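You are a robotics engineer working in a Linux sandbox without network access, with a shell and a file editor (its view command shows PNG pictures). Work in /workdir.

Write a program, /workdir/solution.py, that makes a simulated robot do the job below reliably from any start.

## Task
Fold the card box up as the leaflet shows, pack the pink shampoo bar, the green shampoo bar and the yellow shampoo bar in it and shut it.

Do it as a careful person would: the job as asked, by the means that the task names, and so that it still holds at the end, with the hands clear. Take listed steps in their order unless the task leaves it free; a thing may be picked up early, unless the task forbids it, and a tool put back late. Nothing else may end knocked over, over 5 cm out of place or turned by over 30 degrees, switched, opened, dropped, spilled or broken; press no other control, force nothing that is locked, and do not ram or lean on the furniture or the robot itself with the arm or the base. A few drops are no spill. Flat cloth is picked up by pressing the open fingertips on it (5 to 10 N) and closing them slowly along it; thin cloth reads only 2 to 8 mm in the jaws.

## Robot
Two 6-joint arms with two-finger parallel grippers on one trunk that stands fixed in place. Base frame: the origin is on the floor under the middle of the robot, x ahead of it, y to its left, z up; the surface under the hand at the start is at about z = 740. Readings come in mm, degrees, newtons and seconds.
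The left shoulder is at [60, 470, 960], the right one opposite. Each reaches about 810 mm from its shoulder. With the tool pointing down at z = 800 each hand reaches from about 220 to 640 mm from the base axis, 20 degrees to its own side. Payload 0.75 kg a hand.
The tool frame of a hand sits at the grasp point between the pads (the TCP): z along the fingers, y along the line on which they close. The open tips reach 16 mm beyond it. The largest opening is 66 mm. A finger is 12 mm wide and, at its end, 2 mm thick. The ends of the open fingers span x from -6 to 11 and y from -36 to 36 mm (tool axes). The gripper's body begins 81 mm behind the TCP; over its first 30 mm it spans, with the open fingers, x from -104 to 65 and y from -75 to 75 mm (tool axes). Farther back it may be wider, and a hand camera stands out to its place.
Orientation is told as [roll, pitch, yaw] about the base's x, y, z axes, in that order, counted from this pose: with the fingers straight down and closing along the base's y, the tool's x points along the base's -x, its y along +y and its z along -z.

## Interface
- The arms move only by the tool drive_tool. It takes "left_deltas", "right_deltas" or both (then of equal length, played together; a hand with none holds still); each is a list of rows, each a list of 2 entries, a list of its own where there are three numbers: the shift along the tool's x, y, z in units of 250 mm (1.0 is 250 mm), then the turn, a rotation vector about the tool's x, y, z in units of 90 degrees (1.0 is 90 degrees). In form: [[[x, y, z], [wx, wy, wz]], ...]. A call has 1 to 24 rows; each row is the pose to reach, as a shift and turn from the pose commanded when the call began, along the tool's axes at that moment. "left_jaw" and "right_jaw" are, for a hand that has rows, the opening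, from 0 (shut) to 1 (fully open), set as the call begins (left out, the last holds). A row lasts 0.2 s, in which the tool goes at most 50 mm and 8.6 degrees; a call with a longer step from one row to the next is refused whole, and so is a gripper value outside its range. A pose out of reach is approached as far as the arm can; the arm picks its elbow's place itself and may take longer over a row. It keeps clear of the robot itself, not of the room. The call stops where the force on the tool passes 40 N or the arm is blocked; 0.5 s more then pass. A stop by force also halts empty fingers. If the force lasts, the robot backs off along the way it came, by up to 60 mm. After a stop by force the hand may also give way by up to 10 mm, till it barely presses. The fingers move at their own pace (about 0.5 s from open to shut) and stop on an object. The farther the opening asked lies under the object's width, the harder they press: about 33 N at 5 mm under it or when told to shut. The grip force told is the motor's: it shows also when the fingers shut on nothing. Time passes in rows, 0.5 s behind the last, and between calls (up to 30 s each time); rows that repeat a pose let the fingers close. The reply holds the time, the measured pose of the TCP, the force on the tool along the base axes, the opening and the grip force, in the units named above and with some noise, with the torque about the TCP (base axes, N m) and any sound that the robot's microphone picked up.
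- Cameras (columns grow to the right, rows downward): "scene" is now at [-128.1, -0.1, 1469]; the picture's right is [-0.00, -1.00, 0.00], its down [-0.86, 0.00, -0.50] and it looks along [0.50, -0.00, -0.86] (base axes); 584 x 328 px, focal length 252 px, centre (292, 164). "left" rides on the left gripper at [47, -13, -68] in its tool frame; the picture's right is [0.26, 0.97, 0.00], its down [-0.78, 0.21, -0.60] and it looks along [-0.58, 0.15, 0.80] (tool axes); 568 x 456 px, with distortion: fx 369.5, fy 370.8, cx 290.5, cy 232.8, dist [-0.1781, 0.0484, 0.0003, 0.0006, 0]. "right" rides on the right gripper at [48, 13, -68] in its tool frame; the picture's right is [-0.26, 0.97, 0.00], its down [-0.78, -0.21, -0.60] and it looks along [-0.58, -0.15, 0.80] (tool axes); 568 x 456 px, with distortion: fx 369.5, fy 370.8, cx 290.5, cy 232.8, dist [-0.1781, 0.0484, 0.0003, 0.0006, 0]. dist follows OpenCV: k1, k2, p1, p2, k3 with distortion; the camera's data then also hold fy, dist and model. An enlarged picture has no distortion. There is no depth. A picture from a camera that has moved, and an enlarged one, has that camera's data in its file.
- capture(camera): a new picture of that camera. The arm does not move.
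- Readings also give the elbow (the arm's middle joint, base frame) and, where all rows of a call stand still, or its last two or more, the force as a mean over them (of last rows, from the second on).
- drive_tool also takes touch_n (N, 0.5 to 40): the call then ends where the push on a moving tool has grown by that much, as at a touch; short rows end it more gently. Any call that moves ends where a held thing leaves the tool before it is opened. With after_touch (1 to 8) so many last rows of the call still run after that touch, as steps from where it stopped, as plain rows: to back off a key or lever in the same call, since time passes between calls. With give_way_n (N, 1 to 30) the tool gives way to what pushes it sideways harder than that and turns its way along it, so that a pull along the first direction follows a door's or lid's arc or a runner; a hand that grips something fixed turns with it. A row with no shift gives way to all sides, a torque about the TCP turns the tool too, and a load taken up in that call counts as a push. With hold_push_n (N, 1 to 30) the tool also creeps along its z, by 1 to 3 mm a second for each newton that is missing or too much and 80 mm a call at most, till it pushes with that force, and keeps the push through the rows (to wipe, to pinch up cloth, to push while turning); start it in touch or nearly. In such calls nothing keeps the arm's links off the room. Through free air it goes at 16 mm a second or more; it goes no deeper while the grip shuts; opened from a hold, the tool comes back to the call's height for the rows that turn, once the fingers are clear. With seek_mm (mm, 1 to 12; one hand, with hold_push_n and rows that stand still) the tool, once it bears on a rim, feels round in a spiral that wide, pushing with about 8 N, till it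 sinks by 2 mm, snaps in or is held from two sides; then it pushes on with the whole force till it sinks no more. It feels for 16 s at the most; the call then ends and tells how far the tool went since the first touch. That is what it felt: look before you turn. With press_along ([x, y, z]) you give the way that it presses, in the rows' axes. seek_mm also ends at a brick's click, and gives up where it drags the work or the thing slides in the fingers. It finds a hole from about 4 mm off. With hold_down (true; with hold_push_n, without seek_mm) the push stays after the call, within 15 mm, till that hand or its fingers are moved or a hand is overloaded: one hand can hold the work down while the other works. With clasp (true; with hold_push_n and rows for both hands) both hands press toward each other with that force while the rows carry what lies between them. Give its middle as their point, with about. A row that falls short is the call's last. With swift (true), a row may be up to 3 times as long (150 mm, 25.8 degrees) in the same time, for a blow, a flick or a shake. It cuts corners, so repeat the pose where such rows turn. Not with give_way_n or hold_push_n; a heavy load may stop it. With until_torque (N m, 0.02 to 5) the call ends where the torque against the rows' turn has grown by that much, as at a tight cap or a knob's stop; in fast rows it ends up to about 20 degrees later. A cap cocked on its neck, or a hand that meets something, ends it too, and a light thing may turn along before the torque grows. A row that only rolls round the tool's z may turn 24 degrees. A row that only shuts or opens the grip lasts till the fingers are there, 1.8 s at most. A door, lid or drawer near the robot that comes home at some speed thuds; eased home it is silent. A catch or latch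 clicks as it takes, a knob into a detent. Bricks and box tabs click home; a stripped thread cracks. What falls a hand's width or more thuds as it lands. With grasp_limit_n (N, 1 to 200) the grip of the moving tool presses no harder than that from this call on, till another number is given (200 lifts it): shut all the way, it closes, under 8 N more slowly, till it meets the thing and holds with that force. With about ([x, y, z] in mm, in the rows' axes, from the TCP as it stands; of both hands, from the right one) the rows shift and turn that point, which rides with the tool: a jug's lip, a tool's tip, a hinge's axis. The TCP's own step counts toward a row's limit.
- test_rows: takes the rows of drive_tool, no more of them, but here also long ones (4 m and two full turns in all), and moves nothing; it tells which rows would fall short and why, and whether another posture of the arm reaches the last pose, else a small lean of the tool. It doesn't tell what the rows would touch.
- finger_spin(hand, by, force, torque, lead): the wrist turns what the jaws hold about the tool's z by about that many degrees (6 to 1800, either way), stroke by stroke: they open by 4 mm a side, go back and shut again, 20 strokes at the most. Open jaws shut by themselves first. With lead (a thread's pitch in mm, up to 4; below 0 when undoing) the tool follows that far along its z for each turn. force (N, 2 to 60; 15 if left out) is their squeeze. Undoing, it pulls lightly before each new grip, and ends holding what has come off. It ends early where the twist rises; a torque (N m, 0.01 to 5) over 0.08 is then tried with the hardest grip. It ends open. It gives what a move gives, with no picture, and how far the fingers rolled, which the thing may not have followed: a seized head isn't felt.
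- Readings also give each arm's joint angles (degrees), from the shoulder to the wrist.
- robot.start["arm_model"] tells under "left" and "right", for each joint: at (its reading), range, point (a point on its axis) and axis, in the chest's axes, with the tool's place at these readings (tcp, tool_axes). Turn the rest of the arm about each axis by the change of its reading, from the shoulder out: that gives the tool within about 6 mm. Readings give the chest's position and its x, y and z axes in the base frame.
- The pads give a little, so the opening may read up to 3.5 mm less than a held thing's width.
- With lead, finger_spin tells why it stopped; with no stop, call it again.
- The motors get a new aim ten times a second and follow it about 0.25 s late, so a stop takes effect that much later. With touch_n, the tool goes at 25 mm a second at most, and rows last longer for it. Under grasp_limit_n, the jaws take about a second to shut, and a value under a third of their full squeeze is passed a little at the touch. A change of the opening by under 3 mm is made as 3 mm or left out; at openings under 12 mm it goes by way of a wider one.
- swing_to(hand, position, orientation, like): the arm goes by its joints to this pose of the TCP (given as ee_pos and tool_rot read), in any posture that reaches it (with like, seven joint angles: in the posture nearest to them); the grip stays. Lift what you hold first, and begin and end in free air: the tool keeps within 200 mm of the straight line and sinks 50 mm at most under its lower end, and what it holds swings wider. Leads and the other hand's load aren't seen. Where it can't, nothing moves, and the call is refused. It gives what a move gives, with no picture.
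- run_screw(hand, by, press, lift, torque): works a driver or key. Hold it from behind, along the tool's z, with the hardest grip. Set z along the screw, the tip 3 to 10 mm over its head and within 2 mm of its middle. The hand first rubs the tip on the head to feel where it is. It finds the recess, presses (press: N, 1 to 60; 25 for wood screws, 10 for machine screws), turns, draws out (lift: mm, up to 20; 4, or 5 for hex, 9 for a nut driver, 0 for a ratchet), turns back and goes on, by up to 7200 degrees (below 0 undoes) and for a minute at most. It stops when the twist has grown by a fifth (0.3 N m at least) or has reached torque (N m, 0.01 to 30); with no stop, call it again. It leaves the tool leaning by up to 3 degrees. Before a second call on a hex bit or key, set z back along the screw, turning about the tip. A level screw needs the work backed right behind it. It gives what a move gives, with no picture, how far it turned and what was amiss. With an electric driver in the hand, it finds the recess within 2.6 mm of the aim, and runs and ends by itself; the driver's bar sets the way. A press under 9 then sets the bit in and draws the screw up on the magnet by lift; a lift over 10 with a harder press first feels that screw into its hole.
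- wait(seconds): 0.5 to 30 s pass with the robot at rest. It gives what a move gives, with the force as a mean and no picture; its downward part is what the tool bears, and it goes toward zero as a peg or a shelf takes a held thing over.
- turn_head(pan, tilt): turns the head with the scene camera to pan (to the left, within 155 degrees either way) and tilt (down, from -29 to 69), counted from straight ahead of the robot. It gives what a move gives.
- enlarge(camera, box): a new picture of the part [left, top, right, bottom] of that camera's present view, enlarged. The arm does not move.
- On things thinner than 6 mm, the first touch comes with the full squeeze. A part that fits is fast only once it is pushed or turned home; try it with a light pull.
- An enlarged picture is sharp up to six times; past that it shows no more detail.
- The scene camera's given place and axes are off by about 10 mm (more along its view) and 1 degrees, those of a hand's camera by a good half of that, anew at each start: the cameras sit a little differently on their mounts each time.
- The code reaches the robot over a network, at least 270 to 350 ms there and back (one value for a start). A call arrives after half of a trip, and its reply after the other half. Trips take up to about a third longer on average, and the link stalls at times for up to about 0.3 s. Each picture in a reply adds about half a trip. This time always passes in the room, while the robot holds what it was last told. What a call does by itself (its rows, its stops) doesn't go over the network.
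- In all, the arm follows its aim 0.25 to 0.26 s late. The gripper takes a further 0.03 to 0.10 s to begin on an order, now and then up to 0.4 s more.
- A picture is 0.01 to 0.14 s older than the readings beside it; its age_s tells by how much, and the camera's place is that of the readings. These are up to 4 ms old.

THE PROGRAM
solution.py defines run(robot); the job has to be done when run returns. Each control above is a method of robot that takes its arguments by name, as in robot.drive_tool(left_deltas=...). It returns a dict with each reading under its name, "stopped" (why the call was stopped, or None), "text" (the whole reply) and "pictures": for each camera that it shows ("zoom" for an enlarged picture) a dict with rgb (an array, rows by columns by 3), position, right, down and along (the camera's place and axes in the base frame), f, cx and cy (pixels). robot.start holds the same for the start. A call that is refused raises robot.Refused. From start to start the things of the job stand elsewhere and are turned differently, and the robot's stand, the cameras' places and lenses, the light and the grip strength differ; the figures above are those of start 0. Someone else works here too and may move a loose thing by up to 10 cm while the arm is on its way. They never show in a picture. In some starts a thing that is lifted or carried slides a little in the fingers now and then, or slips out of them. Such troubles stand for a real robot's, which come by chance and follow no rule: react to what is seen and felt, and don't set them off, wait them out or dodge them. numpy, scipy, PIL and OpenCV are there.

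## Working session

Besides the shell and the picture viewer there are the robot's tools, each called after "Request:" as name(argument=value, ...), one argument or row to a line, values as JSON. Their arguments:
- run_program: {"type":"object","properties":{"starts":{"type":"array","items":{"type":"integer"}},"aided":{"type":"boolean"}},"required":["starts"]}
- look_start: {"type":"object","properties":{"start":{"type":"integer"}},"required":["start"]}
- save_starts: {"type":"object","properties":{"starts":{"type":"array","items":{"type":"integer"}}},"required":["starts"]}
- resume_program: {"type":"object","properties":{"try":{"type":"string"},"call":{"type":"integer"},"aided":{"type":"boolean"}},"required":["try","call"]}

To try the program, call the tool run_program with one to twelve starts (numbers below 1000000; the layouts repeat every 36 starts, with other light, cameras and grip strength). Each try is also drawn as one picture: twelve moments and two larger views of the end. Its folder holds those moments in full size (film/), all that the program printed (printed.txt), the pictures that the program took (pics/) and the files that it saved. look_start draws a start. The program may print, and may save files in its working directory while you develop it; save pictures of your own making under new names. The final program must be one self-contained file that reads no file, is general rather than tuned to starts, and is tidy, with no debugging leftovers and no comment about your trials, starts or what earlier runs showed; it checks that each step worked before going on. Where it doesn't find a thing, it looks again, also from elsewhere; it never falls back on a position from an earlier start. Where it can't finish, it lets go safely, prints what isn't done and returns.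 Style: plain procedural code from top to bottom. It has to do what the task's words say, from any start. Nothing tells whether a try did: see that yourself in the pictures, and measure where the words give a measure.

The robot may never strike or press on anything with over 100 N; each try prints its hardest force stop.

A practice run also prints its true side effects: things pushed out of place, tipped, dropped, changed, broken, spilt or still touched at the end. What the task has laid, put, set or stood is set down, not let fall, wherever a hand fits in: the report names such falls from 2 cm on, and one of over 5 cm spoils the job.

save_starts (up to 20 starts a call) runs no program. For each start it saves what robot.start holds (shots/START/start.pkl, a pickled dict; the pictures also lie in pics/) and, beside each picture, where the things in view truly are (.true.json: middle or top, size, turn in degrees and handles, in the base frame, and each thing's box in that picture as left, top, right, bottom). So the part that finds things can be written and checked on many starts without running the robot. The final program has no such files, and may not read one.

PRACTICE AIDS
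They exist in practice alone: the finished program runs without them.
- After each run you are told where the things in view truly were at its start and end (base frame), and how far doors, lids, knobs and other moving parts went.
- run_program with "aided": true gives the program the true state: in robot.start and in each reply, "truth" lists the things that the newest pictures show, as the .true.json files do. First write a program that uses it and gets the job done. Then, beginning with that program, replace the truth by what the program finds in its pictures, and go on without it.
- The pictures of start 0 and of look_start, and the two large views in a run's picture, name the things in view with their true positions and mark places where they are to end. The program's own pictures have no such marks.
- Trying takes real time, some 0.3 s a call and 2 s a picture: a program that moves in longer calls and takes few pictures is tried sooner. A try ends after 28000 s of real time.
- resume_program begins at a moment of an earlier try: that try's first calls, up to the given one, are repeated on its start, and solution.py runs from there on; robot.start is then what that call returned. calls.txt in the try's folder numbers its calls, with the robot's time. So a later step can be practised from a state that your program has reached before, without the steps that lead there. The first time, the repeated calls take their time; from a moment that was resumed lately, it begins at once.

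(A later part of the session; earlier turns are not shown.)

```bash
cd /workdir; cat t61.py; awk 'length>120 {print FILENAME": "FNR}' src/[0-9]*.py; wc -l src/*.py; ls bak
```

```text
import pickle,sys,numpy as np,collections
np.set_printoptions(precision=2,suppress=True,linewidth=200)
def kind(n): return n if isinstance(n,str) else n[0]+('+' if n[1]>0 else '-')
for tag in sys.argv[1:]:
    R=pickle.load(open(f'/tmp/replay_{tag}.pkl','rb')); print('=====',tag)
    for cam in('zoom','right','left'):
        X=[r for r in R if r['cam']==cam]; ok=[r for r in X if r['ok']]
        med={run:np.nanmedian([r['err'] for r in R if r['run']==run and r['ok'] and r['cam']=='zoom'],axis=0) for run in {r['run'] for r in R}}
        e=np.abs([r['err']-med[r['run']] for r in ok])
        print(cam,len(X),'fail',len(X)-len(ok),'q',np.percentile([(r['q'] or [0])[-1] for r in ok],[1,10,50,90]),'err50',np.nanpercentile(e,50,axis=0),'err99',np.nanpercentile(e,99,axis=0))
    print('fails',[(r['run'],r['n'],r['cam']) for r in R if not r['ok']])
    n=collections.Counter(); opn=collections.Counter(); bad=collections.Counter(); end=collections.Counter(); L=[]
    for i,r in enumerate(R):
        last=i+1==len(R) or not R[i+1]['chained']
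        for names,g in r['groups'].items():
            k=kind(names[0])+('*' if len(names)>1 else ''); e=np.nan_to_num(np.abs(np.array(g['est'])-g['true']))
            if k=='front*': e=e[:1]
            if not r['chained']: n[k]+=1; opn[k]+=g['open']
            if e.max()>10 and (not g['open'] or last):
                (end if g['open'] else bad)[k]+=1
                L.append('%s:%d%s %s %s/%s m%.0f%s'%(r['run'].replace('_start','_'),r['n'],r['cam'][0],k,np.int32(g['est']),np.int32(np.nan_to_num(g['true'])),g['margin'],'?'*g['open']))
    print(' | '.join('%s n%d open%d wrong%d unsettled-wrong%d'%(k,n[k],opn[k],bad[k],end[k]) for k in sorted(n)))
    if tag!='old': print('\n'.join(L))
   337 src/1_arm.py
   342 src/2_sight.py
   260 src/3_look.py
   386 src/4_fold.py
   266 src/5_front.py
   319 src/6_pack.py
   163 src/7_run.py
   100 src/dev.py
     4 src/probe.py
    13 src/x1.py
     3 src/x2.py
    11 src/x3.py
  2204 total
solution_092.py
solution_109.py
solution_121.py
src_083
src_084
src_085
src_086
src_087
src_089
src_091
src_092
src_093
src_108
src_121
```

```bash
cd /workdir; cat src/2_sight.py src/3_look.py
```

```text
# ---------------------------------------------------------------- the box as hinged panels

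CARD = 3.


def mirrored(half):
    return [(-u, v) for u, v in half] + half[::-1]


def list_panels():
    """Each panel's parent, a point on its crease, its outward direction and its flat outline."""
    tabbed = [(93, -123.4), (91, -165.1), (70.5, -165.1), (69, -168.2), (37, -168.2), (35.5, -165.1)]
    panels = {
        'base': (None, (0, 0), (0, 0), mirrored([(96.5, 71.5), (96.5, -71.5)])),
        'front': ('base', (0, -71.5), (0, -1), mirrored([(98, -71.5), (98, -116.6)])),
        'top': ('front', (0, -116.6), (0, -1), mirrored([(94, -116.6), (94, -123.4)])),
        'inner': ('top', (0, -123.4), (0, -1), mirrored(tabbed)),
        'back': ('base', (0, 71.5), (0, 1), mirrored([(96.5, 116.6), (96.5, 71.5)])),
        'lid': ('back', (0, 116.6), (0, 1), mirrored([(92.3, 249.6), (92.3, 116.6)])),
        'flap': ('lid', (0, 249.6), (0, 1), mirrored([(75.4, 286.3), (86.5, 249.6)]))}
    wing = [(92.3, 123.5), (101, 124.5), (112, 133.5), (121.5, 146), (128, 164), (128, 229.6), (92.3, 242.6)]
    front_ear = [(99.3, -68.2), (99.3, -126), (129.3, -126), (139.8, -106.5), (139.8, -68.2)]
    back_ear = [(139.8, 68.2), (139.8, 100), (129.3, 120.6), (99.3, 120.6), (99.3, 68.2)]
    side = [(96.5, -68.2), (141.5, -68.2), (141.5, 68.2), (96.5, 68.2)]
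    for s in (1, -1):
        for name, parent, at, out, outline in (
                ('side', 'base', (96.5, 0), (s, 0), side),
                ('wing', 'lid', (92.3, 190), (s, 0), wing),
                ('front ear', ('side', s), (120, -68.2), (0, -1), front_ear),
                ('back ear', ('side', s), (120, 68.2), (0, 1), back_ear)):
            panels[name, s] = (parent, (s * at[0], at[1]), out, [(s * u, v) for u, v in outline[::s]])
    return {name: (parent, vec(*at, CARD / 2), vec(*out, 0), np.array(outline, float))
            for name, (parent, at, out, outline) in panels.items()}


PANELS = list_panels()
NAMES = list(PANELS)
CUT, CREASE, SLOT = range(3)


def list_marks():
    """Points along all cut edges, creases and slots: place, direction, kind and panel."""
    lines = [(vec(38 * s, -64), vec(68 * s, -64), SLOT, 0) for s in (1, -1)]
    for k, (name, (_, _, _, outline)) in enumerate(PANELS.items()):
        for a, b in zip(outline, np.roll(outline, -1, 0)):
            hinges = [other for other, (parent, at, out, _) in PANELS.items() if name in (other, parent)
                      and parent and max(abs((end - at[:2]) @ out[:2]) for end in (a, b)) < .1]
            if hinges in ([], [name]) and np.linalg.norm(b - a) > 12:
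                lines.append((a, b, CREASE if hinges else CUT, k))
    marks = []
    for a, b, kind, k in lines:
        length = np.linalg.norm(b - a)
        for x in np.linspace(4.5, length - 4.5, int(length / 6)):
            marks.append((*(a + unit(b - a) * x), CARD / 2, *unit(b - a), 0, kind, k))
    marks = np.array(marks)
    return SimpleNamespace(at=marks[:, :3], along=marks[:, 3:6], kind=marks[:, 6], panel=marks[:, 7].astype(int))


def draw_blank():
    """A map of the flat blank, one cell to the mm, that holds each panel's number."""
    cells = np.full((600, 600), -1, np.int32)
    for k, (_, _, _, outline) in enumerate(PANELS.values()):
        cv2.fillPoly(cells, [np.int32((outline + 300) * 16)], k, shift=4)
    return cells


MARKS = list_marks()
BLANK = draw_blank()
box = SimpleNamespace(p=np.zeros(3), yaw=0., angle=dict.fromkeys(NAMES, 0.), unsure={})


def on_box(u, v, z):
    return box.p + rot(UP * box.yaw) @ (u, v, z)


def along_box(u, v, z=0):
    return rot(UP * box.yaw) @ (u, v, z)


def folded(angle):
    """The rotation and shift that take each panel from the flat blank to its place."""
    turns, shifts = [np.eye(3)], [np.zeros(3)]
    for name, (parent, at, out, _) in list(PANELS.items())[1:]:
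        k, R = NAMES.index(parent), rot(vec(out[1], -out[0], 0) * angle[name])
        turns.append(turns[k] @ R)
        shifts.append(shifts[k] + turns[k] @ (at - R @ at))
    return np.array(turns), np.array(shifts)


def placed(frames, panel, points):
    return np.einsum('nij,nj->ni', frames[0][panel], points) + frames[1][panel]


def hanging_on(names):
    """These panels and all that hang on them."""
    moved = set(names)
    for name, (parent, *_) in PANELS.items():
        if parent in moved:
            moved.add(name)
    return moved


def borne_by(names):
    """Which marks move with these panels."""
    return np.isin(MARKS.panel, [NAMES.index(name) for name in hanging_on(names)])


def crossings(frames, eye, points, panel):
    """Whether another panel lies before each point as seen from the eye, and whether one lies behind."""
    before, behind = np.zeros(len(points), bool), np.zeros(len(points), bool)
    for k, (R, shift) in enumerate(zip(*frames)):
        start, ray = (eye - shift) @ R, (points - eye) @ R
        for face in (0, CARD):
            s = (face - start[2]) / np.where(np.abs(ray[:, 2]) < 1e-6, 1e-6, ray[:, 2])
            cell = np.clip(start[:2] + s[:, None] * ray[:, :2] + 300.5, 0, 599).astype(int)
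            hit = (BLANK[cell[:, 1], cell[:, 0]] == k) & (panel != k) & (s > 0)
            before |= hit & (s < 1)
            behind |= hit & (s >= 1)
    return before, behind


# ---------------------------------------------------------------- finding the box in a picture

def camera_of(picture):
    """The pose of the camera as it is told."""
    u, _, v = np.linalg.svd(np.column_stack([picture[key] for key in ('right', 'down', 'along')]))
    return vec(*picture['position']), u @ v


def project(picture, camera, points):
    d = (points - camera[0]) @ camera[1]
    depth = np.maximum(d[..., 2], 1)
    x, y = d[..., 0] / depth, d[..., 1] / depth
    r2 = x * x + y * y
    k1, k2, p1, p2, k3 = picture.get('dist', np.zeros(5))
    scale = 1 + r2 * (k1 + r2 * (k2 + r2 * k3))
    x, y = x * scale + 2 * p1 * x * y + p2 * (r2 + 2 * x * x), y * scale + p1 * (r2 + 2 * y * y) + 2 * p2 * x * y
    pixels = np.stack([picture['f'] * x + picture['cx'], picture.get('fy', picture['f']) * y + picture['cy']], -1)
    return np.where((r2 < 2.5)[..., None], pixels, -1e4)


def sample(image, pixels):
    flat = np.float32(pixels).reshape(len(pixels), -1, 2)
    values = cv2.remap(image, flat[..., 0], flat[..., 1], cv2.INTER_LINEAR, borderValue=(0, 0, 0, 0))
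    return values.reshape(*pixels.shape[:-1], -1)


def rays_of(picture, pixels):
    """The directions, in the camera's axes, in which these pixels look."""
    K = np.array([[picture['f'], 0, picture['cx']], [0, picture.get('fy', picture['f']), picture['cy']], [0, 0, 1]])
    flat = cv2.undistortPoints(np.float64(pixels).reshape(-1, 1, 2), K, vec(*picture.get('dist', np.zeros(5))))
    return np.dstack([flat, np.ones(len(flat))[:, None]]).reshape(*np.shape(pixels)[:-1], 3)


def meets(camera, rays, solid):
    """Which rays meet a convex solid, given as rows (a, b, c, d) for a x + b y + c z <= d."""
    solid = np.array(solid, float)
    closing = rays @ (solid[:, :3] @ camera[1]).T + 1e-9
    distance = (solid[:, 3] - solid[:, :3] @ camera[0]) / closing
    return np.where(closing < 0, distance, 0).max(-1).clip(0) < np.where(closing > 0, distance, 1e9).min(-1)


def prepare(picture, solids):
    """Add layers to a picture: lightness, a redness that shade leaves alone, where the robot does not hide
    things, and hue relative to the table.  solids are parts of the robot, each with the camera's pose in its frame."""
    colour = np.log(cv2.GaussianBlur(np.float32(picture['rgb']), (0, 0), .7) + 4)
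    light, warm = colour.mean(2), colour[..., 0] - colour[..., 2]
    bright = np.percentile(light, 80)
    grey = cv2.GaussianBlur(warm, (0, 0), 2) < .62 * np.median(warm[light > bright - .3])
    black = np.uint8((light < bright - .75) & grey | (light < bright - 1.45))
    black = cv2.morphologyEx(black, cv2.MORPH_OPEN, np.ones((11, 11)))
    rows, columns = light.shape
    rays = rays_of(picture, np.dstack(np.meshgrid(np.arange(1.5, columns, 4), np.arange(1.5, rows, 4))))
    for camera, solid in solids:
        black |= cv2.resize(np.uint8(meets(camera, rays, solid)), (columns, rows))
    clear = 1 - cv2.dilate(black, np.ones((7, 7)))
    hue = -np.diff(colour, axis=2)
    hue -= np.median(hue[light > np.percentile(light, 65)], axis=0)
    return {**picture, 'layers': np.dstack([light, hue[..., 0] + .08 * light, np.float32(clear)]), 'hue': hue}


def in_box_frame(camera, p, yaw):
    R = rot(UP * yaw)
    return (camera[0] - p) @ R, R.T @ camera[1]


def visible_marks(picture, eye, angle, chosen):
    """How the chosen marks should look from a camera in the box frame; hidden ones are left out."""
    frames = folded(angle)
    index = np.flatnonzero(chosen)
    panel, kind = MARKS.panel[index], MARKS.kind[index]
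    point = placed(frames, panel, MARKS.at[index])
    along, face = np.einsum('nij,nj->ni', frames[0][panel], MARKS.along[index]), frames[0][panel, :, 2]
    out, view = np.cross(along, face), eye[0] - point
    bend = np.abs([angle[NAMES[k]] for k in panel])
    rounded = (kind == CREASE) & (bend > 25)
    aside = np.cross(along, view)
    aside *= (np.sign((aside * out).sum(1)) / np.linalg.norm(aside, axis=1))[:, None]
    out = np.where(rounded[:, None], aside, out)
    edge_shows = (kind == CUT) & ((out * view).sum(1) > 0)
    face_side = np.sign((face * view).sum(1))
    lift = np.where(edge_shows | rounded | (kind == SLOT), 0, face_side * CARD / 2)
    point = point + face * lift[:, None] + out * rounded[:, None] * CARD / 2
    pixel = project(picture, eye, point)
    step, step_out, step_face = (project(picture, eye, point + d) - pixel for d in (along, out, face))
    normal = step[:, ::-1] * (1, -1) / (np.linalg.norm(step, axis=1, keepdims=True) + 1e-9)
    normal *= np.where((step_out * normal).sum(1) < 0, -1, 1)[:, None]
    scale = (step_out * normal).sum(1)
    edge = (kind == CUT) | rounded
    band = np.where(edge, edge_shows * CARD * np.abs((step_face * normal).sum(1)), 3 * scale)
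    hidden, _ = crossings(frames, eye[0], point + np.where(edge[:, None], out, face), panel)
    outlined = edge & (scale > .3) & ~np.logical_or(*crossings(frames, eye[0], point + 4 * out, panel))
    keep = (~hidden & (pixel > 4).all(1) & (pixel < vec(*picture['rgb'].shape[1::-1]) - 5).all(1)
            & (np.linalg.norm(step, axis=1) > .25)
            & np.where(edge, (band > 1) | outlined, (band > 1) & (bend < 12) & (face_side > 0)))
    fields = dict(index=index, panel=panel, edge=edge, point=point, pixel=pixel, step=step, normal=normal, band=band,
                  open=outlined, fluted=edge_shows & (np.abs(MARKS.along[index, 1]) > .6),
                  flat_point=MARKS.at[index] + lift[:, None] * UP)
    return SimpleNamespace(**{name: values[keep] for name, values in fields.items()})


def evidence(picture, marks, reach):
    """How much each mark looks as it should, at each pixel up to reach across it; nan where hidden.
    A cut edge shows as a dark line, as a row of flutes, or as a step from the card's redness to the table's."""
    across = marks.band[:, None] * vec(-.5, -.2, .2, .5) + vec(-1.5, 0, 0, 1.5)
    across = np.arange(-reach, reach + 1)[None, :, None] + across[:, None, :]
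    pixels = (marks.pixel[:, None, None, None] + across[..., None, None] * marks.normal[:, None, None, None]
              + np.linspace(-5, 5, 9)[:, None] * marks.step[:, None, None, None])
    samples = sample(picture['layers'], pixels)
    light, red, clear = np.moveaxis(samples.mean(3), -1, 0)
    ripple = np.abs(np.diff(samples[..., 0], 2, axis=3)).mean(3)
    dark_line = (np.minimum(light[..., 0], light[..., 3]) - light[..., 1:3].mean(-1)) * np.where(
        marks.edge, np.clip(marks.band - .5, 0, 1) / .2, 1 / .06)[:, None]
    flutes = (ripple[..., 1:3].mean(-1) - np.maximum(ripple[..., 0], ripple[..., 3])) / .04
    fluted = (marks.fluted * np.clip(marks.band - 1.2, 0, 1))[:, None]
    colour_step = np.minimum((red[..., 0] - red[..., 3]) / .045, 2) * marks.open[:, None]
    value = (1 - fluted) * dark_line + fluted * (np.minimum(flutes, 3) + .3 * dark_line.clip(0, 1)) + colour_step
    return np.where(clear.min(-1) > .99, value, np.nan)


def search(picture, camera, reach, yaws, skip=(), cell=2.):
    """The best place of the box near its last one, by sliding its marks over a view from above."""
    n, r = int((340 + reach) / cell), int(reach / cell)
    y, x = np.mgrid[-n:n + 1, -n:n + 1] * cell
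    pixels = project(picture, camera, box.p + np.dstack([x, y, np.full_like(x, CARD / 2)]))
    light, _, clear = cv2.split(picture['layers'])
    lines, brown = cv2.morphologyEx(light, cv2.MORPH_BLACKHAT, np.ones((9, 9))), picture['hue'].sum(2) - .3 * light
    lines, brown, clear = cv2.split(sample(cv2.GaussianBlur(np.dstack([lines, brown, clear]), (0, 0), 1.2), pixels))
    clear = cv2.erode(np.float32(clear > .99), np.ones((5, 5)))
    slope = np.dstack(np.gradient(cv2.GaussianBlur(brown, (0, 0), 1))[::-1])
    slope = cv2.GaussianBlur(slope * (clear / (np.linalg.norm(slope, axis=2) + .015))[..., None], (0, 0), 1)
    lines = clear * lines / (lines + .15)
    lines = 2 * (cv2.GaussianBlur(lines, (0, 0), 1) - cv2.GaussianBlur(lines, (0, 0), 5))
    wide = dict(f=1e3, cx=2e3, cy=2e3, rgb=np.empty((4000, 4000, 0)))
    best = (-np.inf,)
    for yaw in yaws:
        eye, R = in_box_frame(camera, box.p, yaw), rot(UP * yaw)
        marks = visible_marks(wide, eye, box.angle, ~borne_by(skip))
        rays = [np.c_[(marks.pixel + d - 2e3) / 1e3, np.ones(len(marks.pixel))] @ (R @ eye[1]).T
                for d in (0, marks.step, marks.normal)]
        at, ahead, beside = ((R @ eye[0] + ray * (CARD / 2 - eye[0][2]) / np.minimum(ray[:, 2:], -.01))[:, :2]
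                             for ray in rays)
        score = np.zeros((2 * r + 1, 2 * r + 1), np.float32)
        for (i, j), step, out, band, is_open in zip(np.int32(at / cell + n + .5), ahead - at, beside - at,
                                                    marks.band * marks.edge, marks.open):
            if r <= min(i, j) and max(i, j) <= 2 * n - r:
                window = np.s_[j - r:j + r + 1, i - r:i + r + 1]
                normal = unit((step[1], -step[0]))
                if is_open:
                    score -= slope[window] @ np.float32(normal * np.sign(normal @ out))
                if band > 1:
                    score += lines[window]
        j, i = np.unravel_index(score.argmax(), score.shape)
        if score[j, i] > best[0]:
            best = (score[j, i], box.p + vec(i - r, j - r, 0) * cell, yaw)
    return best[1:]


def supports(picture, eye, angle, options):
    """How well the picture bears out the edges of each of several sets of angles.  Edges that belong
    to the rest of the box count for nothing."""
    chosen = borne_by(options[0])
    rest = visible_marks(picture, eye, angle, ~chosen)
    taken = np.zeros(picture['rgb'].shape[:2], np.uint8)
    strokes = rest.pixel[rest.edge, None] + rest.step[rest.edge, None] * vec(-3, 3)[:, None]
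< truncated lines 288-294 >
...  own = marks.edge & (taken[tuple(np.int32(marks.pixel.round()).T[::-1])] == 0)
        return np.nansum((np.clip(evidence(picture, marks, 1).max(1), 0, 1.5) - .4) * own)

    return np.array([support(shape) for shape in options])


def refine(picture, camera, p, yaw, angle, spread, skip=(), reaches=(8, 5, 3, 3)):
    """Fit the model to the picture's edges.  spread tells how far the box (x, y, yaw), the camera
    (shift, turn) and each crease may be from the values given."""
    free = np.flatnonzero(spread)
    x = np.zeros(len(spread))

    def state(x):
        moved = (camera[0] + x[3:6], rot(x[6:9]) @ camera[1])
        bent = {name: angle[name] + d for name, d in zip(NAMES, x[9:])}
        return in_box_frame(moved, p + vec(x[0], x[1], 0), yaw + x[2]), bent

    def across(x, marks):
        eye, bent = state(x)
        return (project(picture, eye, placed(folded(bent), marks.panel, marks.flat_point)) * marks.normal).sum(1)

    for reach in reaches:
        marks = visible_marks(picture, *state(x), ~borne_by(skip))
        if len(marks.index) < 15:
            return None
        value = evidence(picture, marks, reach)
        shown = ~np.isnan(value[:, reach - 1:reach + 2]).any(1)
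        value = np.pad(value, ((0, 0), (1, 1)), constant_values=np.nan)
        peak = np.nan_to_num(value[:, 1:-1], nan=-9).argmax(1) + 1
        low, top, high = (value[np.arange(len(peak)), peak + d] for d in (-1, 0, 1))
        found = (top > .35) & (low + high < 2 * top)
        shift = np.where(found, peak - 1 - reach + (low - high) / (2 * (low + high) - 4 * top - 1e-9), 0)
        error = -shift
        here = across(x, marks)
        J = np.array([across(x + .05 * np.eye(len(x))[k], marks) - here for k in free]).T / .05
        for _ in range(6):
            weight = found * np.where(marks.edge, 1, .5) / (1 + (error * 4 / reach) ** 2)
            information = J.T @ (J * weight[:, None]) + np.diag(spread[free] ** -2.)
            change = -np.linalg.solve(information, J.T @ (weight * error) + x[free] / spread[free] ** 2)
            x[free] += change
            error = error + J @ change
    doubt = np.zeros(len(x))
    doubt[free] = np.sqrt(np.diag(np.linalg.inv(information)))
    cut = shown & marks.edge
    matched = cut & found & (np.abs(error) < 1.5)
    return SimpleNamespace(p=p + vec(x[0], x[1], 0), yaw=yaw + x[2], angle=state(x)[1], eye=state(x)[0],
                           doubt=doubt, information=information, marks=marks, error=error,
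                           shown=marks.index[cut], matched=marks.index[matched],
                           quality=matched.sum() / (cut.sum() + 8))


# ---------------------------------------------------------------- looking

LENS = {'left': (vec(47, -13, -68), unit((-.58, .15, .8))), 'right': (vec(48, 13, -68), unit((-.58, -.15, .8)))}
PLATE = [(1, 0, 0, 180), (0, 0, 1, 836), (0, 0, -1, -810)]
OUTLINE = np.array([(u, v, CARD) for *_, outline in PANELS.values() for u, v in outline])
OUTLINE_PANEL = np.array([k for k, (*_, outline) in enumerate(PANELS.values()) for _ in outline])


def spread(place=(0, 0, 0), camera=(0, 0, 0, 0, 0, 0), creases=0):
    return np.r_[place, camera, 0, np.zeros(len(NAMES) - 1) + creases]


def corners(p, yaw):
    """All corners of the box as it is folded now, were it to stand at this place."""
    return p + placed(folded(box.angle), OUTLINE_PANEL, OUTLINE) @ rot(UP * yaw).T


def scene_picture(points, margin):
    """An enlarged picture from the head that shows these points and a margin round them."""
    around = [points + vec(x, y, 0) * margin for x in (-1, 1) for y in (-1, 1)]
    pixels = project(rig.scene, rig.scene_pose, np.vstack(around))
    size = vec(*rig.scene['rgb'].shape[1::-1])
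    half = size / 2 * min(1, (np.ptp(pixels, axis=0) / size).max())
    middle = np.clip((pixels.min(0) + pixels.max(0)) / 2, half, size - half)
    reply = call('enlarge', camera='scene', box=[int(x) for x in np.r_[middle - half, middle + half]])
    return prepare(reply['pictures']['zoom'], [(rig.scene_pose, PLATE)])


def finger(side, opening):
    """A finger's wedge in the tool frame, a little enlarged."""
    return [(0, 0, 1, TIP + 1), (1, 0, .3, 11.5), (-1, 0, .3, 11.5),
            (0, -side, -.1, -opening / 2), (0, side, .45, opening / 2 + 10.5)]


def hand_picture(hand):
    """A picture from a hand, with the joint readings and the camera's told place on the gripper."""
    picture = call('capture', camera=hand)['pictures'][hand]
    (p, R), (at, facing), arm = read_pose(hand), camera_of(picture), arms[hand]
    picture = {**picture, 'hand': hand, 'joints': read_joints(hand), 'mount': ((at - p) @ R, R.T @ facing)}
    mount = (picture['mount'][0] + arm.mount[:3], rot(arm.mount[3:]) @ picture['mount'][1])
    return prepare(picture, [(hand_camera(picture, arm.offset, arm.mount), PLATE)]
                   + [(mount, finger(side, width(hand))) for side in (1, -1)])


def hand_camera(picture, offset, mount):
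    p, R = forward(picture['hand'], picture['joints'] + offset)[:2]
    at, facing = picture['mount']
    return p + R @ (at + mount[:3]), R @ rot(mount[3:]) @ facing


def view_of(hand, target, R, distance):
    """The pose from which the hand's camera looks straight at a target."""
    at, along = LENS[hand]
    return target - R @ (at + along * distance), R


def find_blank():
    """Find the flat blank anywhere before the robot, from the head alone."""
    for pan, tilt in ((0, 58), (-15, 52), (15, 64)):
        call('turn_head', pan=pan, tilt=tilt)
        rig.scene = call('capture', camera='scene')['pictures']['scene']
        rig.scene_pose = camera_of(rig.scene)
        box.p = vec(380, -130, TABLE)
        picture = scene_picture(box.p + np.array([(0, 250, 0), (0, -300, 0)]), 260)
        box.p, box.yaw = search(picture, rig.scene_pose, 260, np.arange(0, 360, 3.), cell=4.)
        fit = blank_from_head()
        if fit:
            return fit
    raise Trouble('the blank was not found')


def blank_from_head():
    """Fit the flat blank and the head's camera to each other, from several distances along its view."""
    picture = scene_picture(corners(box.p, box.yaw), 35)
    (at, facing), fit = rig.scene_pose, None
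    for farther in (0, 20, -20, 40, -40):
        camera = (at + farther * unit(at - box.p), facing)
        place = search(picture, camera, 24, box.yaw + np.arange(-4, 4.1))
        trial = refine(picture, camera, *place, box.angle, spread((30, 30, 3), (15, 15, 15, 1, 1, 1)))
        if trial and trial.quality > (fit.quality + .02 if fit else .62):
            fit = trial
    if not fit:
        return None
    box.p, box.yaw = fit.p, fit.yaw
    place_head(fit)
    return fit


def place_head(fit):
    R = rot(UP * box.yaw)
    rig.scene_pose = (box.p + R @ fit.eye[0], R @ fit.eye[1])


def calibration_views(hand, count=11):
    """Safe and well spread poses from which the hand's camera sees the blank."""
    chance, views = np.random.default_rng(0), []
    for _ in range(20000):
        target = on_box(chance.uniform(-80, 80), chance.uniform(-110, 200), 0)
        tipped = rot(rot(UP * chance.uniform(0, 360)) @ (chance.uniform(0, 45), 0, 0))
        p, R = view_of(hand, target, tipped @ rot(UP * chance.uniform(0, 360)) @ DOWN, chance.uniform(190, 270))
        if (R @ LENS[hand][1])[2] < -.72 and p[2] > TABLE + 100 and 280 < p[0] < 480 and leeway(hand, p, R) > 10:
            q = inverse(hand, p, R)
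            if q[2] > 25 and abs(q[3]) < 80 and q[4] > 25 and abs(q[5]) < 150:
                views.append((q[5], (p, R)))
        if len(views) == count:
            break
    return [view for _, view in sorted(views, key=lambda view: view[0])]


def sighting(picture, reach):
    """Where a hand's camera stood relative to the blank, and the weight of that measurement."""
    arm = arms[picture['hand']]
    camera = hand_camera(picture, arm.offset, arm.mount)
    p, yaw = search(picture, camera, reach, box.yaw + np.linspace(-1, 1, 11) * reach / 6)
    fit = refine(picture, in_box_frame(camera, p, yaw), np.zeros(3), 0, box.angle,
                 spread(camera=(30, 30, 30, 6, 6, 6)), reaches=(14, 10, 6, 4, 3, 3))
    if not fit or fit.quality < .55:
        return None
    doubt = np.linalg.inv(fit.information) + np.diag([.4, .4, .4, .01, .01, .01])
    return picture, fit.eye, np.linalg.cholesky(np.linalg.inv(doubt)).T


def fit_arms(sightings):
    """The joint offsets, camera mounts and place of the blank that explain all sightings."""
    usual = np.r_[np.tile([3] * 6 + [5] * 3 + [.8] * 3, 2), 40, 40, 4]

    def misfit(x):
        errors = [x / usual]
        for picture, eye, weight in sightings:
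            own = x[:24].reshape(2, 2, 6)[HANDS.index(picture['hand'])]
            at, facing = in_box_frame(hand_camera(picture, *own), box.p + vec(*x[24:26], 0), box.yaw + x[26])
            errors.append(weight @ np.r_[at - eye[0], rotvec(facing @ eye[1].T)])
        return np.concatenate(errors)

    x = np.zeros(27)
    for loss in ('soft_l1', 'cauchy'):
        x = least_squares(misfit, x, loss=loss, f_scale=2.5, x_scale=usual, max_nfev=25).x
    for hand, own in zip(HANDS, x[:24].reshape(2, 2, 6)):
        arms[hand].offset, arms[hand].mount = own
    errors = np.linalg.norm(misfit(x)[27:].reshape(-1, 6), axis=1)
    box.p, box.yaw = box.p + vec(*x[24:26], 0), box.yaw + x[26]
    return errors


def calibrate():
    """Measure both arms and all three cameras against the flat blank."""
    for _ in range(3):
        before = find_blank()
        pictures = []
        for hand in HANDS:
            for view in calibration_views(hand):
                travel(hand, view, hold=1)
                pictures.append(hand_picture(hand))
            park(hand)
        after = blank_from_head()
        if not after or np.linalg.norm(after.eye[1].T @ after.eye[0] - before.eye[1].T @ before.eye[0]) > 6:
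            continue
        for reach in (60, 20):
            sightings = list(filter(None, (sighting(picture, reach) for picture in pictures)))
            errors = fit_arms(sightings)
        good = [picture['hand'] for (picture, _, _), error in zip(sightings, errors) if error < 8]
        for hand in HANDS:
            restart(hand, arms[hand].sent)
        if min(good.count(hand) for hand in HANDS) >= 6:
            place_head(after)
            return
    raise Trouble('the arms could not be measured against the blank')


def expect(likely, unlikely=()):
    """Note that some creases may have turned, to one of these sets of angles."""
    box.unsure = {names: guess for names, guess in box.unsure.items() if not set(names) & set(likely[0])}
    box.unsure[tuple(likely[0])] = SimpleNamespace(options=[*likely, *unlikely], doubt=np.inf,
                                                   scores=np.repeat([0., -4.], [len(likely), len(unlikely)]))


def expect_between(name, low, high):
    """Note that a crease may have turned to any angle, most likely to one in this range."""
    options = [{name: angle} for angle in np.arange(-70. if name in EARS else -2., 111, 2)]
    likely = [shape for shape in options if low <= shape[name] <= high]
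    expect(likely, [shape for shape in options if shape not in likely])


def doubted():
    return [name for names in box.unsure for name in names]


def observe(picture, camera, places, place_spread, camera_spread):
    """Update the box from a picture, if it shows it well.  What several pictures show of a doubted
    crease adds up, and its angle is taken from the one that shows it best."""
    bent = hanging_on(doubted() + [name for name in NAMES if abs(box.angle[name]) > 5])
    loose = np.array([name in bent for name in NAMES[1:]])
    fits = [refine(picture, camera, *place, box.angle, spread(place_spread, camera_spread, 1.5 * loose), doubted())
            for place in places]
    fit = max(filter(None, fits), key=lambda fit: fit.quality, default=None)
    if not fit or fit.quality < .45:
        return False
    angle, scores = dict(fit.angle), {}
    for names, guess in sorted(box.unsure.items(), key=lambda item: NAMES.index(item[0][0])):
        scores[names] = guess.scores + supports(picture, fit.eye, angle, guess.options)
        angle.update(guess.options[scores[names].argmax()])
    fit = refine(picture, camera, fit.p, fit.yaw, angle, spread(place_spread, camera_spread, 3 * loose), (), (4, 3, 3))
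    if not fit or fit.doubt[:2].max() > 2:
        return False
    box.p, box.yaw = fit.p, fit.yaw
    for names, guess in list(box.unsure.items()):
        doubt, guess.scores = fit.doubt[9 + NAMES.index(names[0])], scores[names]
        if doubt < guess.doubt or abs(angle[names[0]] - box.angle[names[0]]) > 8:
            box.angle.update({name: fit.angle[name] for name in names})
            guess.doubt = doubt
        totals = np.array([list(shape.values()) for shape in guess.options]).cumsum(1)[:, [0, -1]]
        rivals = np.abs(totals - totals[guess.scores.argmax()]).max(1) > 14
        if guess.scores.max() > guess.scores[rivals].max(initial=-4) + 7 and guess.doubt < 1.2:
            del box.unsure[names]
    return True


def glance(hand, target, R, distance):
    return look_from(hand, view_of(hand, target, R, distance)[0], R)


def look_from(hand, p, R):
    """A picture from a hand, and its camera; from higher up or nearer the shoulder if need be."""
    p = vec(*p[:2], max(p[2], TABLE + 105))
    inward = unit((SHOULDER[hand] - p) * (1, 1, 0))
    views = [(p + inward * back + (out, 0, 0), R) for back in range(0, 121, 20) for out in (0, 40)]
    travel(hand, next((view for view in views if comfortable(hand, *view)), views[0]), jaw=OPEN, hold=1)
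    return look_now(hand)


def look_now(hand):
    picture = hand_picture(hand)
    return picture, hand_camera(picture, arms[hand].offset, arms[hand].mount)


def seen_from_head(reach, turn):
    picture = scene_picture(corners(box.p, box.yaw), reach)
    yaws = box.yaw + np.arange(-turn, turn + 1, 2.)
    places = [search(picture, rig.scene_pose, reach, yaws, skip) for skip in {(), tuple(doubted())}]
    return observe(picture, rig.scene_pose, places + [(box.p, box.yaw)], (8, 8, 3), (.5, .5, .5, .02, .02, .02))


def seen_from_hand(hand, target, R):
    picture, camera = glance(hand, on_box(*target), R, 270)
    return observe(picture, camera, [(box.p, box.yaw)], (2.5, 2.5, 1), (.01, .01, 1.5, .3, .3, .01))


def look(*views):
    """Find the box from the head, farther afield if it is not where it was.  Creases that the head
    cannot make out are looked at with the right hand: from these views first, then from others."""
    park('right')
    if not (seen_from_head(20, 8) or seen_from_head(130, 30) or seen_from_head(160, 120)):
        raise Trouble('the box is not seen as it should be')
    for target, R in views or [((0, 0, 20), rot(UP * turn) @ DOWN) for turn in (90, 10)]:
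        if box.unsure:
            seen_from_hand('right', target, R)
    box.unsure = {}
    park('right')
```

```bash
cd /workdir; export OMP_NUM_THREADS=1 OPENBLAS_NUM_THREADS=1; cp -r src bak/src_123; sed -i "s/ok=\[r for r in X if r\['ok'\]\]/ok=[r for r in X if r['ok']]\n        if not ok: continue/" t61.py; python3 t61.py back; python3 build.py dev tries=9; cat t40.py
```

```text
===== back
zoom 83 fail 26 q [0.55 0.82 0.88 0.92] err50 [0. 0. 0.] err99 [3.56 0.45 0.5 ]
right 10 fail 2 q [0.32 0.36 0.83 0.89] err50 [3.45 1.47 0.14] err99 [6.75 4.32 0.25]
fails [('089_start34', 691, 'zoom'), ('089_start34', 692, 'zoom'), ('089_start34', 693, 'zoom'), ('089_start34', 696, 'zoom'), ('089_start34', 697, 'zoom'), ('089_start34', 698, 'zoom'), ('089_start34', 701, 'zoom'), ('089_start34', 702, 'zoom'), ('089_start34', 703, 'zoom'), ('089_start34', 707, 'zoom'), ('089_start34', 708, 'zoom'), ('089_start34', 709, 'zoom'), ('093_start174', 749, 'zoom'), ('093_start174', 750, 'zoom'), ('093_start174', 751, 'zoom'), ('102_start196', 783, 'zoom'), ('102_start196', 784, 'zoom'), ('102_start196', 785, 'zoom'), ('102_start196', 789, 'zoom'), ('102_start196', 790, 'zoom'), ('102_start196', 791, 'zoom'), ('102_start196', 797, 'zoom'), ('102_start196', 798, 'zoom'), ('102_start196', 799, 'zoom'), ('110_start223', 889, 'right'), ('110_start223', 891, 'right'), ('122_start242', 732, 'zoom'), ('122_start243', 716, 'zoom')]
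back* n83 open32 wrong0 unsettled-wrong26
089_34:691z back* [ 0  0 65]/[41  2  0] m0?
089_34:692z back* [ 0  0 65]/[41  2  0] m0?
089_34:693z back* [ 0  0 65]/[41  2  0] m0?
089_34:696z back* [ 0  0 65]/[41  2  0] m0?
089_34:697z back* [ 0  0 65]/[41  2  0] m0?
089_34:698z back* [ 0  0 65]/[41  2  0] m0?
089_34:701z back* [ 0  0 65]/[41  2  0] m0?
089_34:702z back* [ 0  0 65]/[41  2  0] m0?
089_34:703z back* [ 0  0 65]/[41  2  0] m0?
089_34:707z back* [ 0  0 65]/[41  2  0] m0?
089_34:708z back* [ 0  0 65]/[41  2  0] m0?
089_34:709z back* [ 0  0 65]/[41  2  0] m0?
102_196:783z back* [87 94 85]/[-1 25  0] m0?
102_196:784z back* [87 94 85]/[-1 25  0] m0?
102_196:785z back* [87 94 85]/[-1 25  0] m0?
102_196:789z back* [87 94 85]/[-1 25  0] m0?
102_196:790z back* [87 94 85]/[-1 25  0] m0?
102_196:791z back* [87 94 85]/[-1 25  0] m0?
102_196:797z back* [87 94 85]/[-1 25  0] m0?
102_196:798z back* [87 94 85]/[-1 25  0] m0?
102_196:799z back* [87 94 85]/[-1 25  0] m0?
110_223:768r back* [45  0 74]/[37  0 61] m-2?
110_223:891r back* [89 23 68]/[87 95 84] m0?
110_223:926z back* [90 23 67]/[87 95 84] m-2?
122_242:732z back* [15 29 49]/[29  0 71] m0?
122_243:716z back* [16 27 50]/[34  0 68] m0?
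2174 lines
"first head fit of every run, offline"
from vt import *
import vt
def pics(run):
    F=sorted((f for f in glob.glob(run+'/pics/*.png') if '/000_' not in f),key=lambda f:int(os.path.basename(f).split('_')[0]))
    if len(F)<30 or 'scene' not in F[0] or 'zoom' not in F[1] or 'zoom' not in F[2]: return None
    after=next((f for f in F[3:] if 'zoom' in f),None)
    return F[0],F[1],F[2],after
def head(run):
    P=pics(run)
    if not P: return None
    it=iter(P[1:])
    def call(control,**a):
        if control=='capture': return {'pictures':{'scene':load(P[0])}}
        if control=='enlarge': return {'pictures':{'zoom':load(next(it))}}
    vt.call=call; box.angle=dict.fromkeys(NAMES,0.)
    rig.scene=load(P[0]); rig.scene_pose=told=camera_of(rig.scene)
    box.p=vec(380,-130,TABLE)
    picture=vt.scene_picture(box.p+np.array([(0,250,0),(0,-300,0)]),260)
    box.p,box.yaw=search(picture,rig.scene_pose,260,np.arange(0,360,3.),cell=4.)
    first=(box.p,box.yaw); out=[]
    for k in range(2):
        f=vt.blank_from_head()
        out.append(f and (round(f.quality,2),len(f.shown),(rig.scene_pose[0]-told[0]).round(),rotvec(rig.scene_pose[1]@told[1].T).round(1)))
    return first,out
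if __name__=='__main__':
  seen=set()
  for r in sorted(sum((glob.glob(f'runs/{a}*') for a in sys.argv[1:]),[]),reverse=True):
    s=r.split('start')[1]
    if s in seen: continue
    t=time.time(); h=head(r)
    if not h: continue
    seen.add(s)
    print(r[5:].ljust(13),h[0][0][:2].round(),int(h[0][1]),*[' '.join(map(str,o)) if o else 'NONE' for o in h[1]],'%.1fs'%(time.time()-t),sep=' | ',flush=True)
numpy/lib/_nanfunctions_impl.py:1214: RuntimeWarning: Mean of empty slice
  return np.nanmean(a, axis, out=out, keepdims=keepdims)
```

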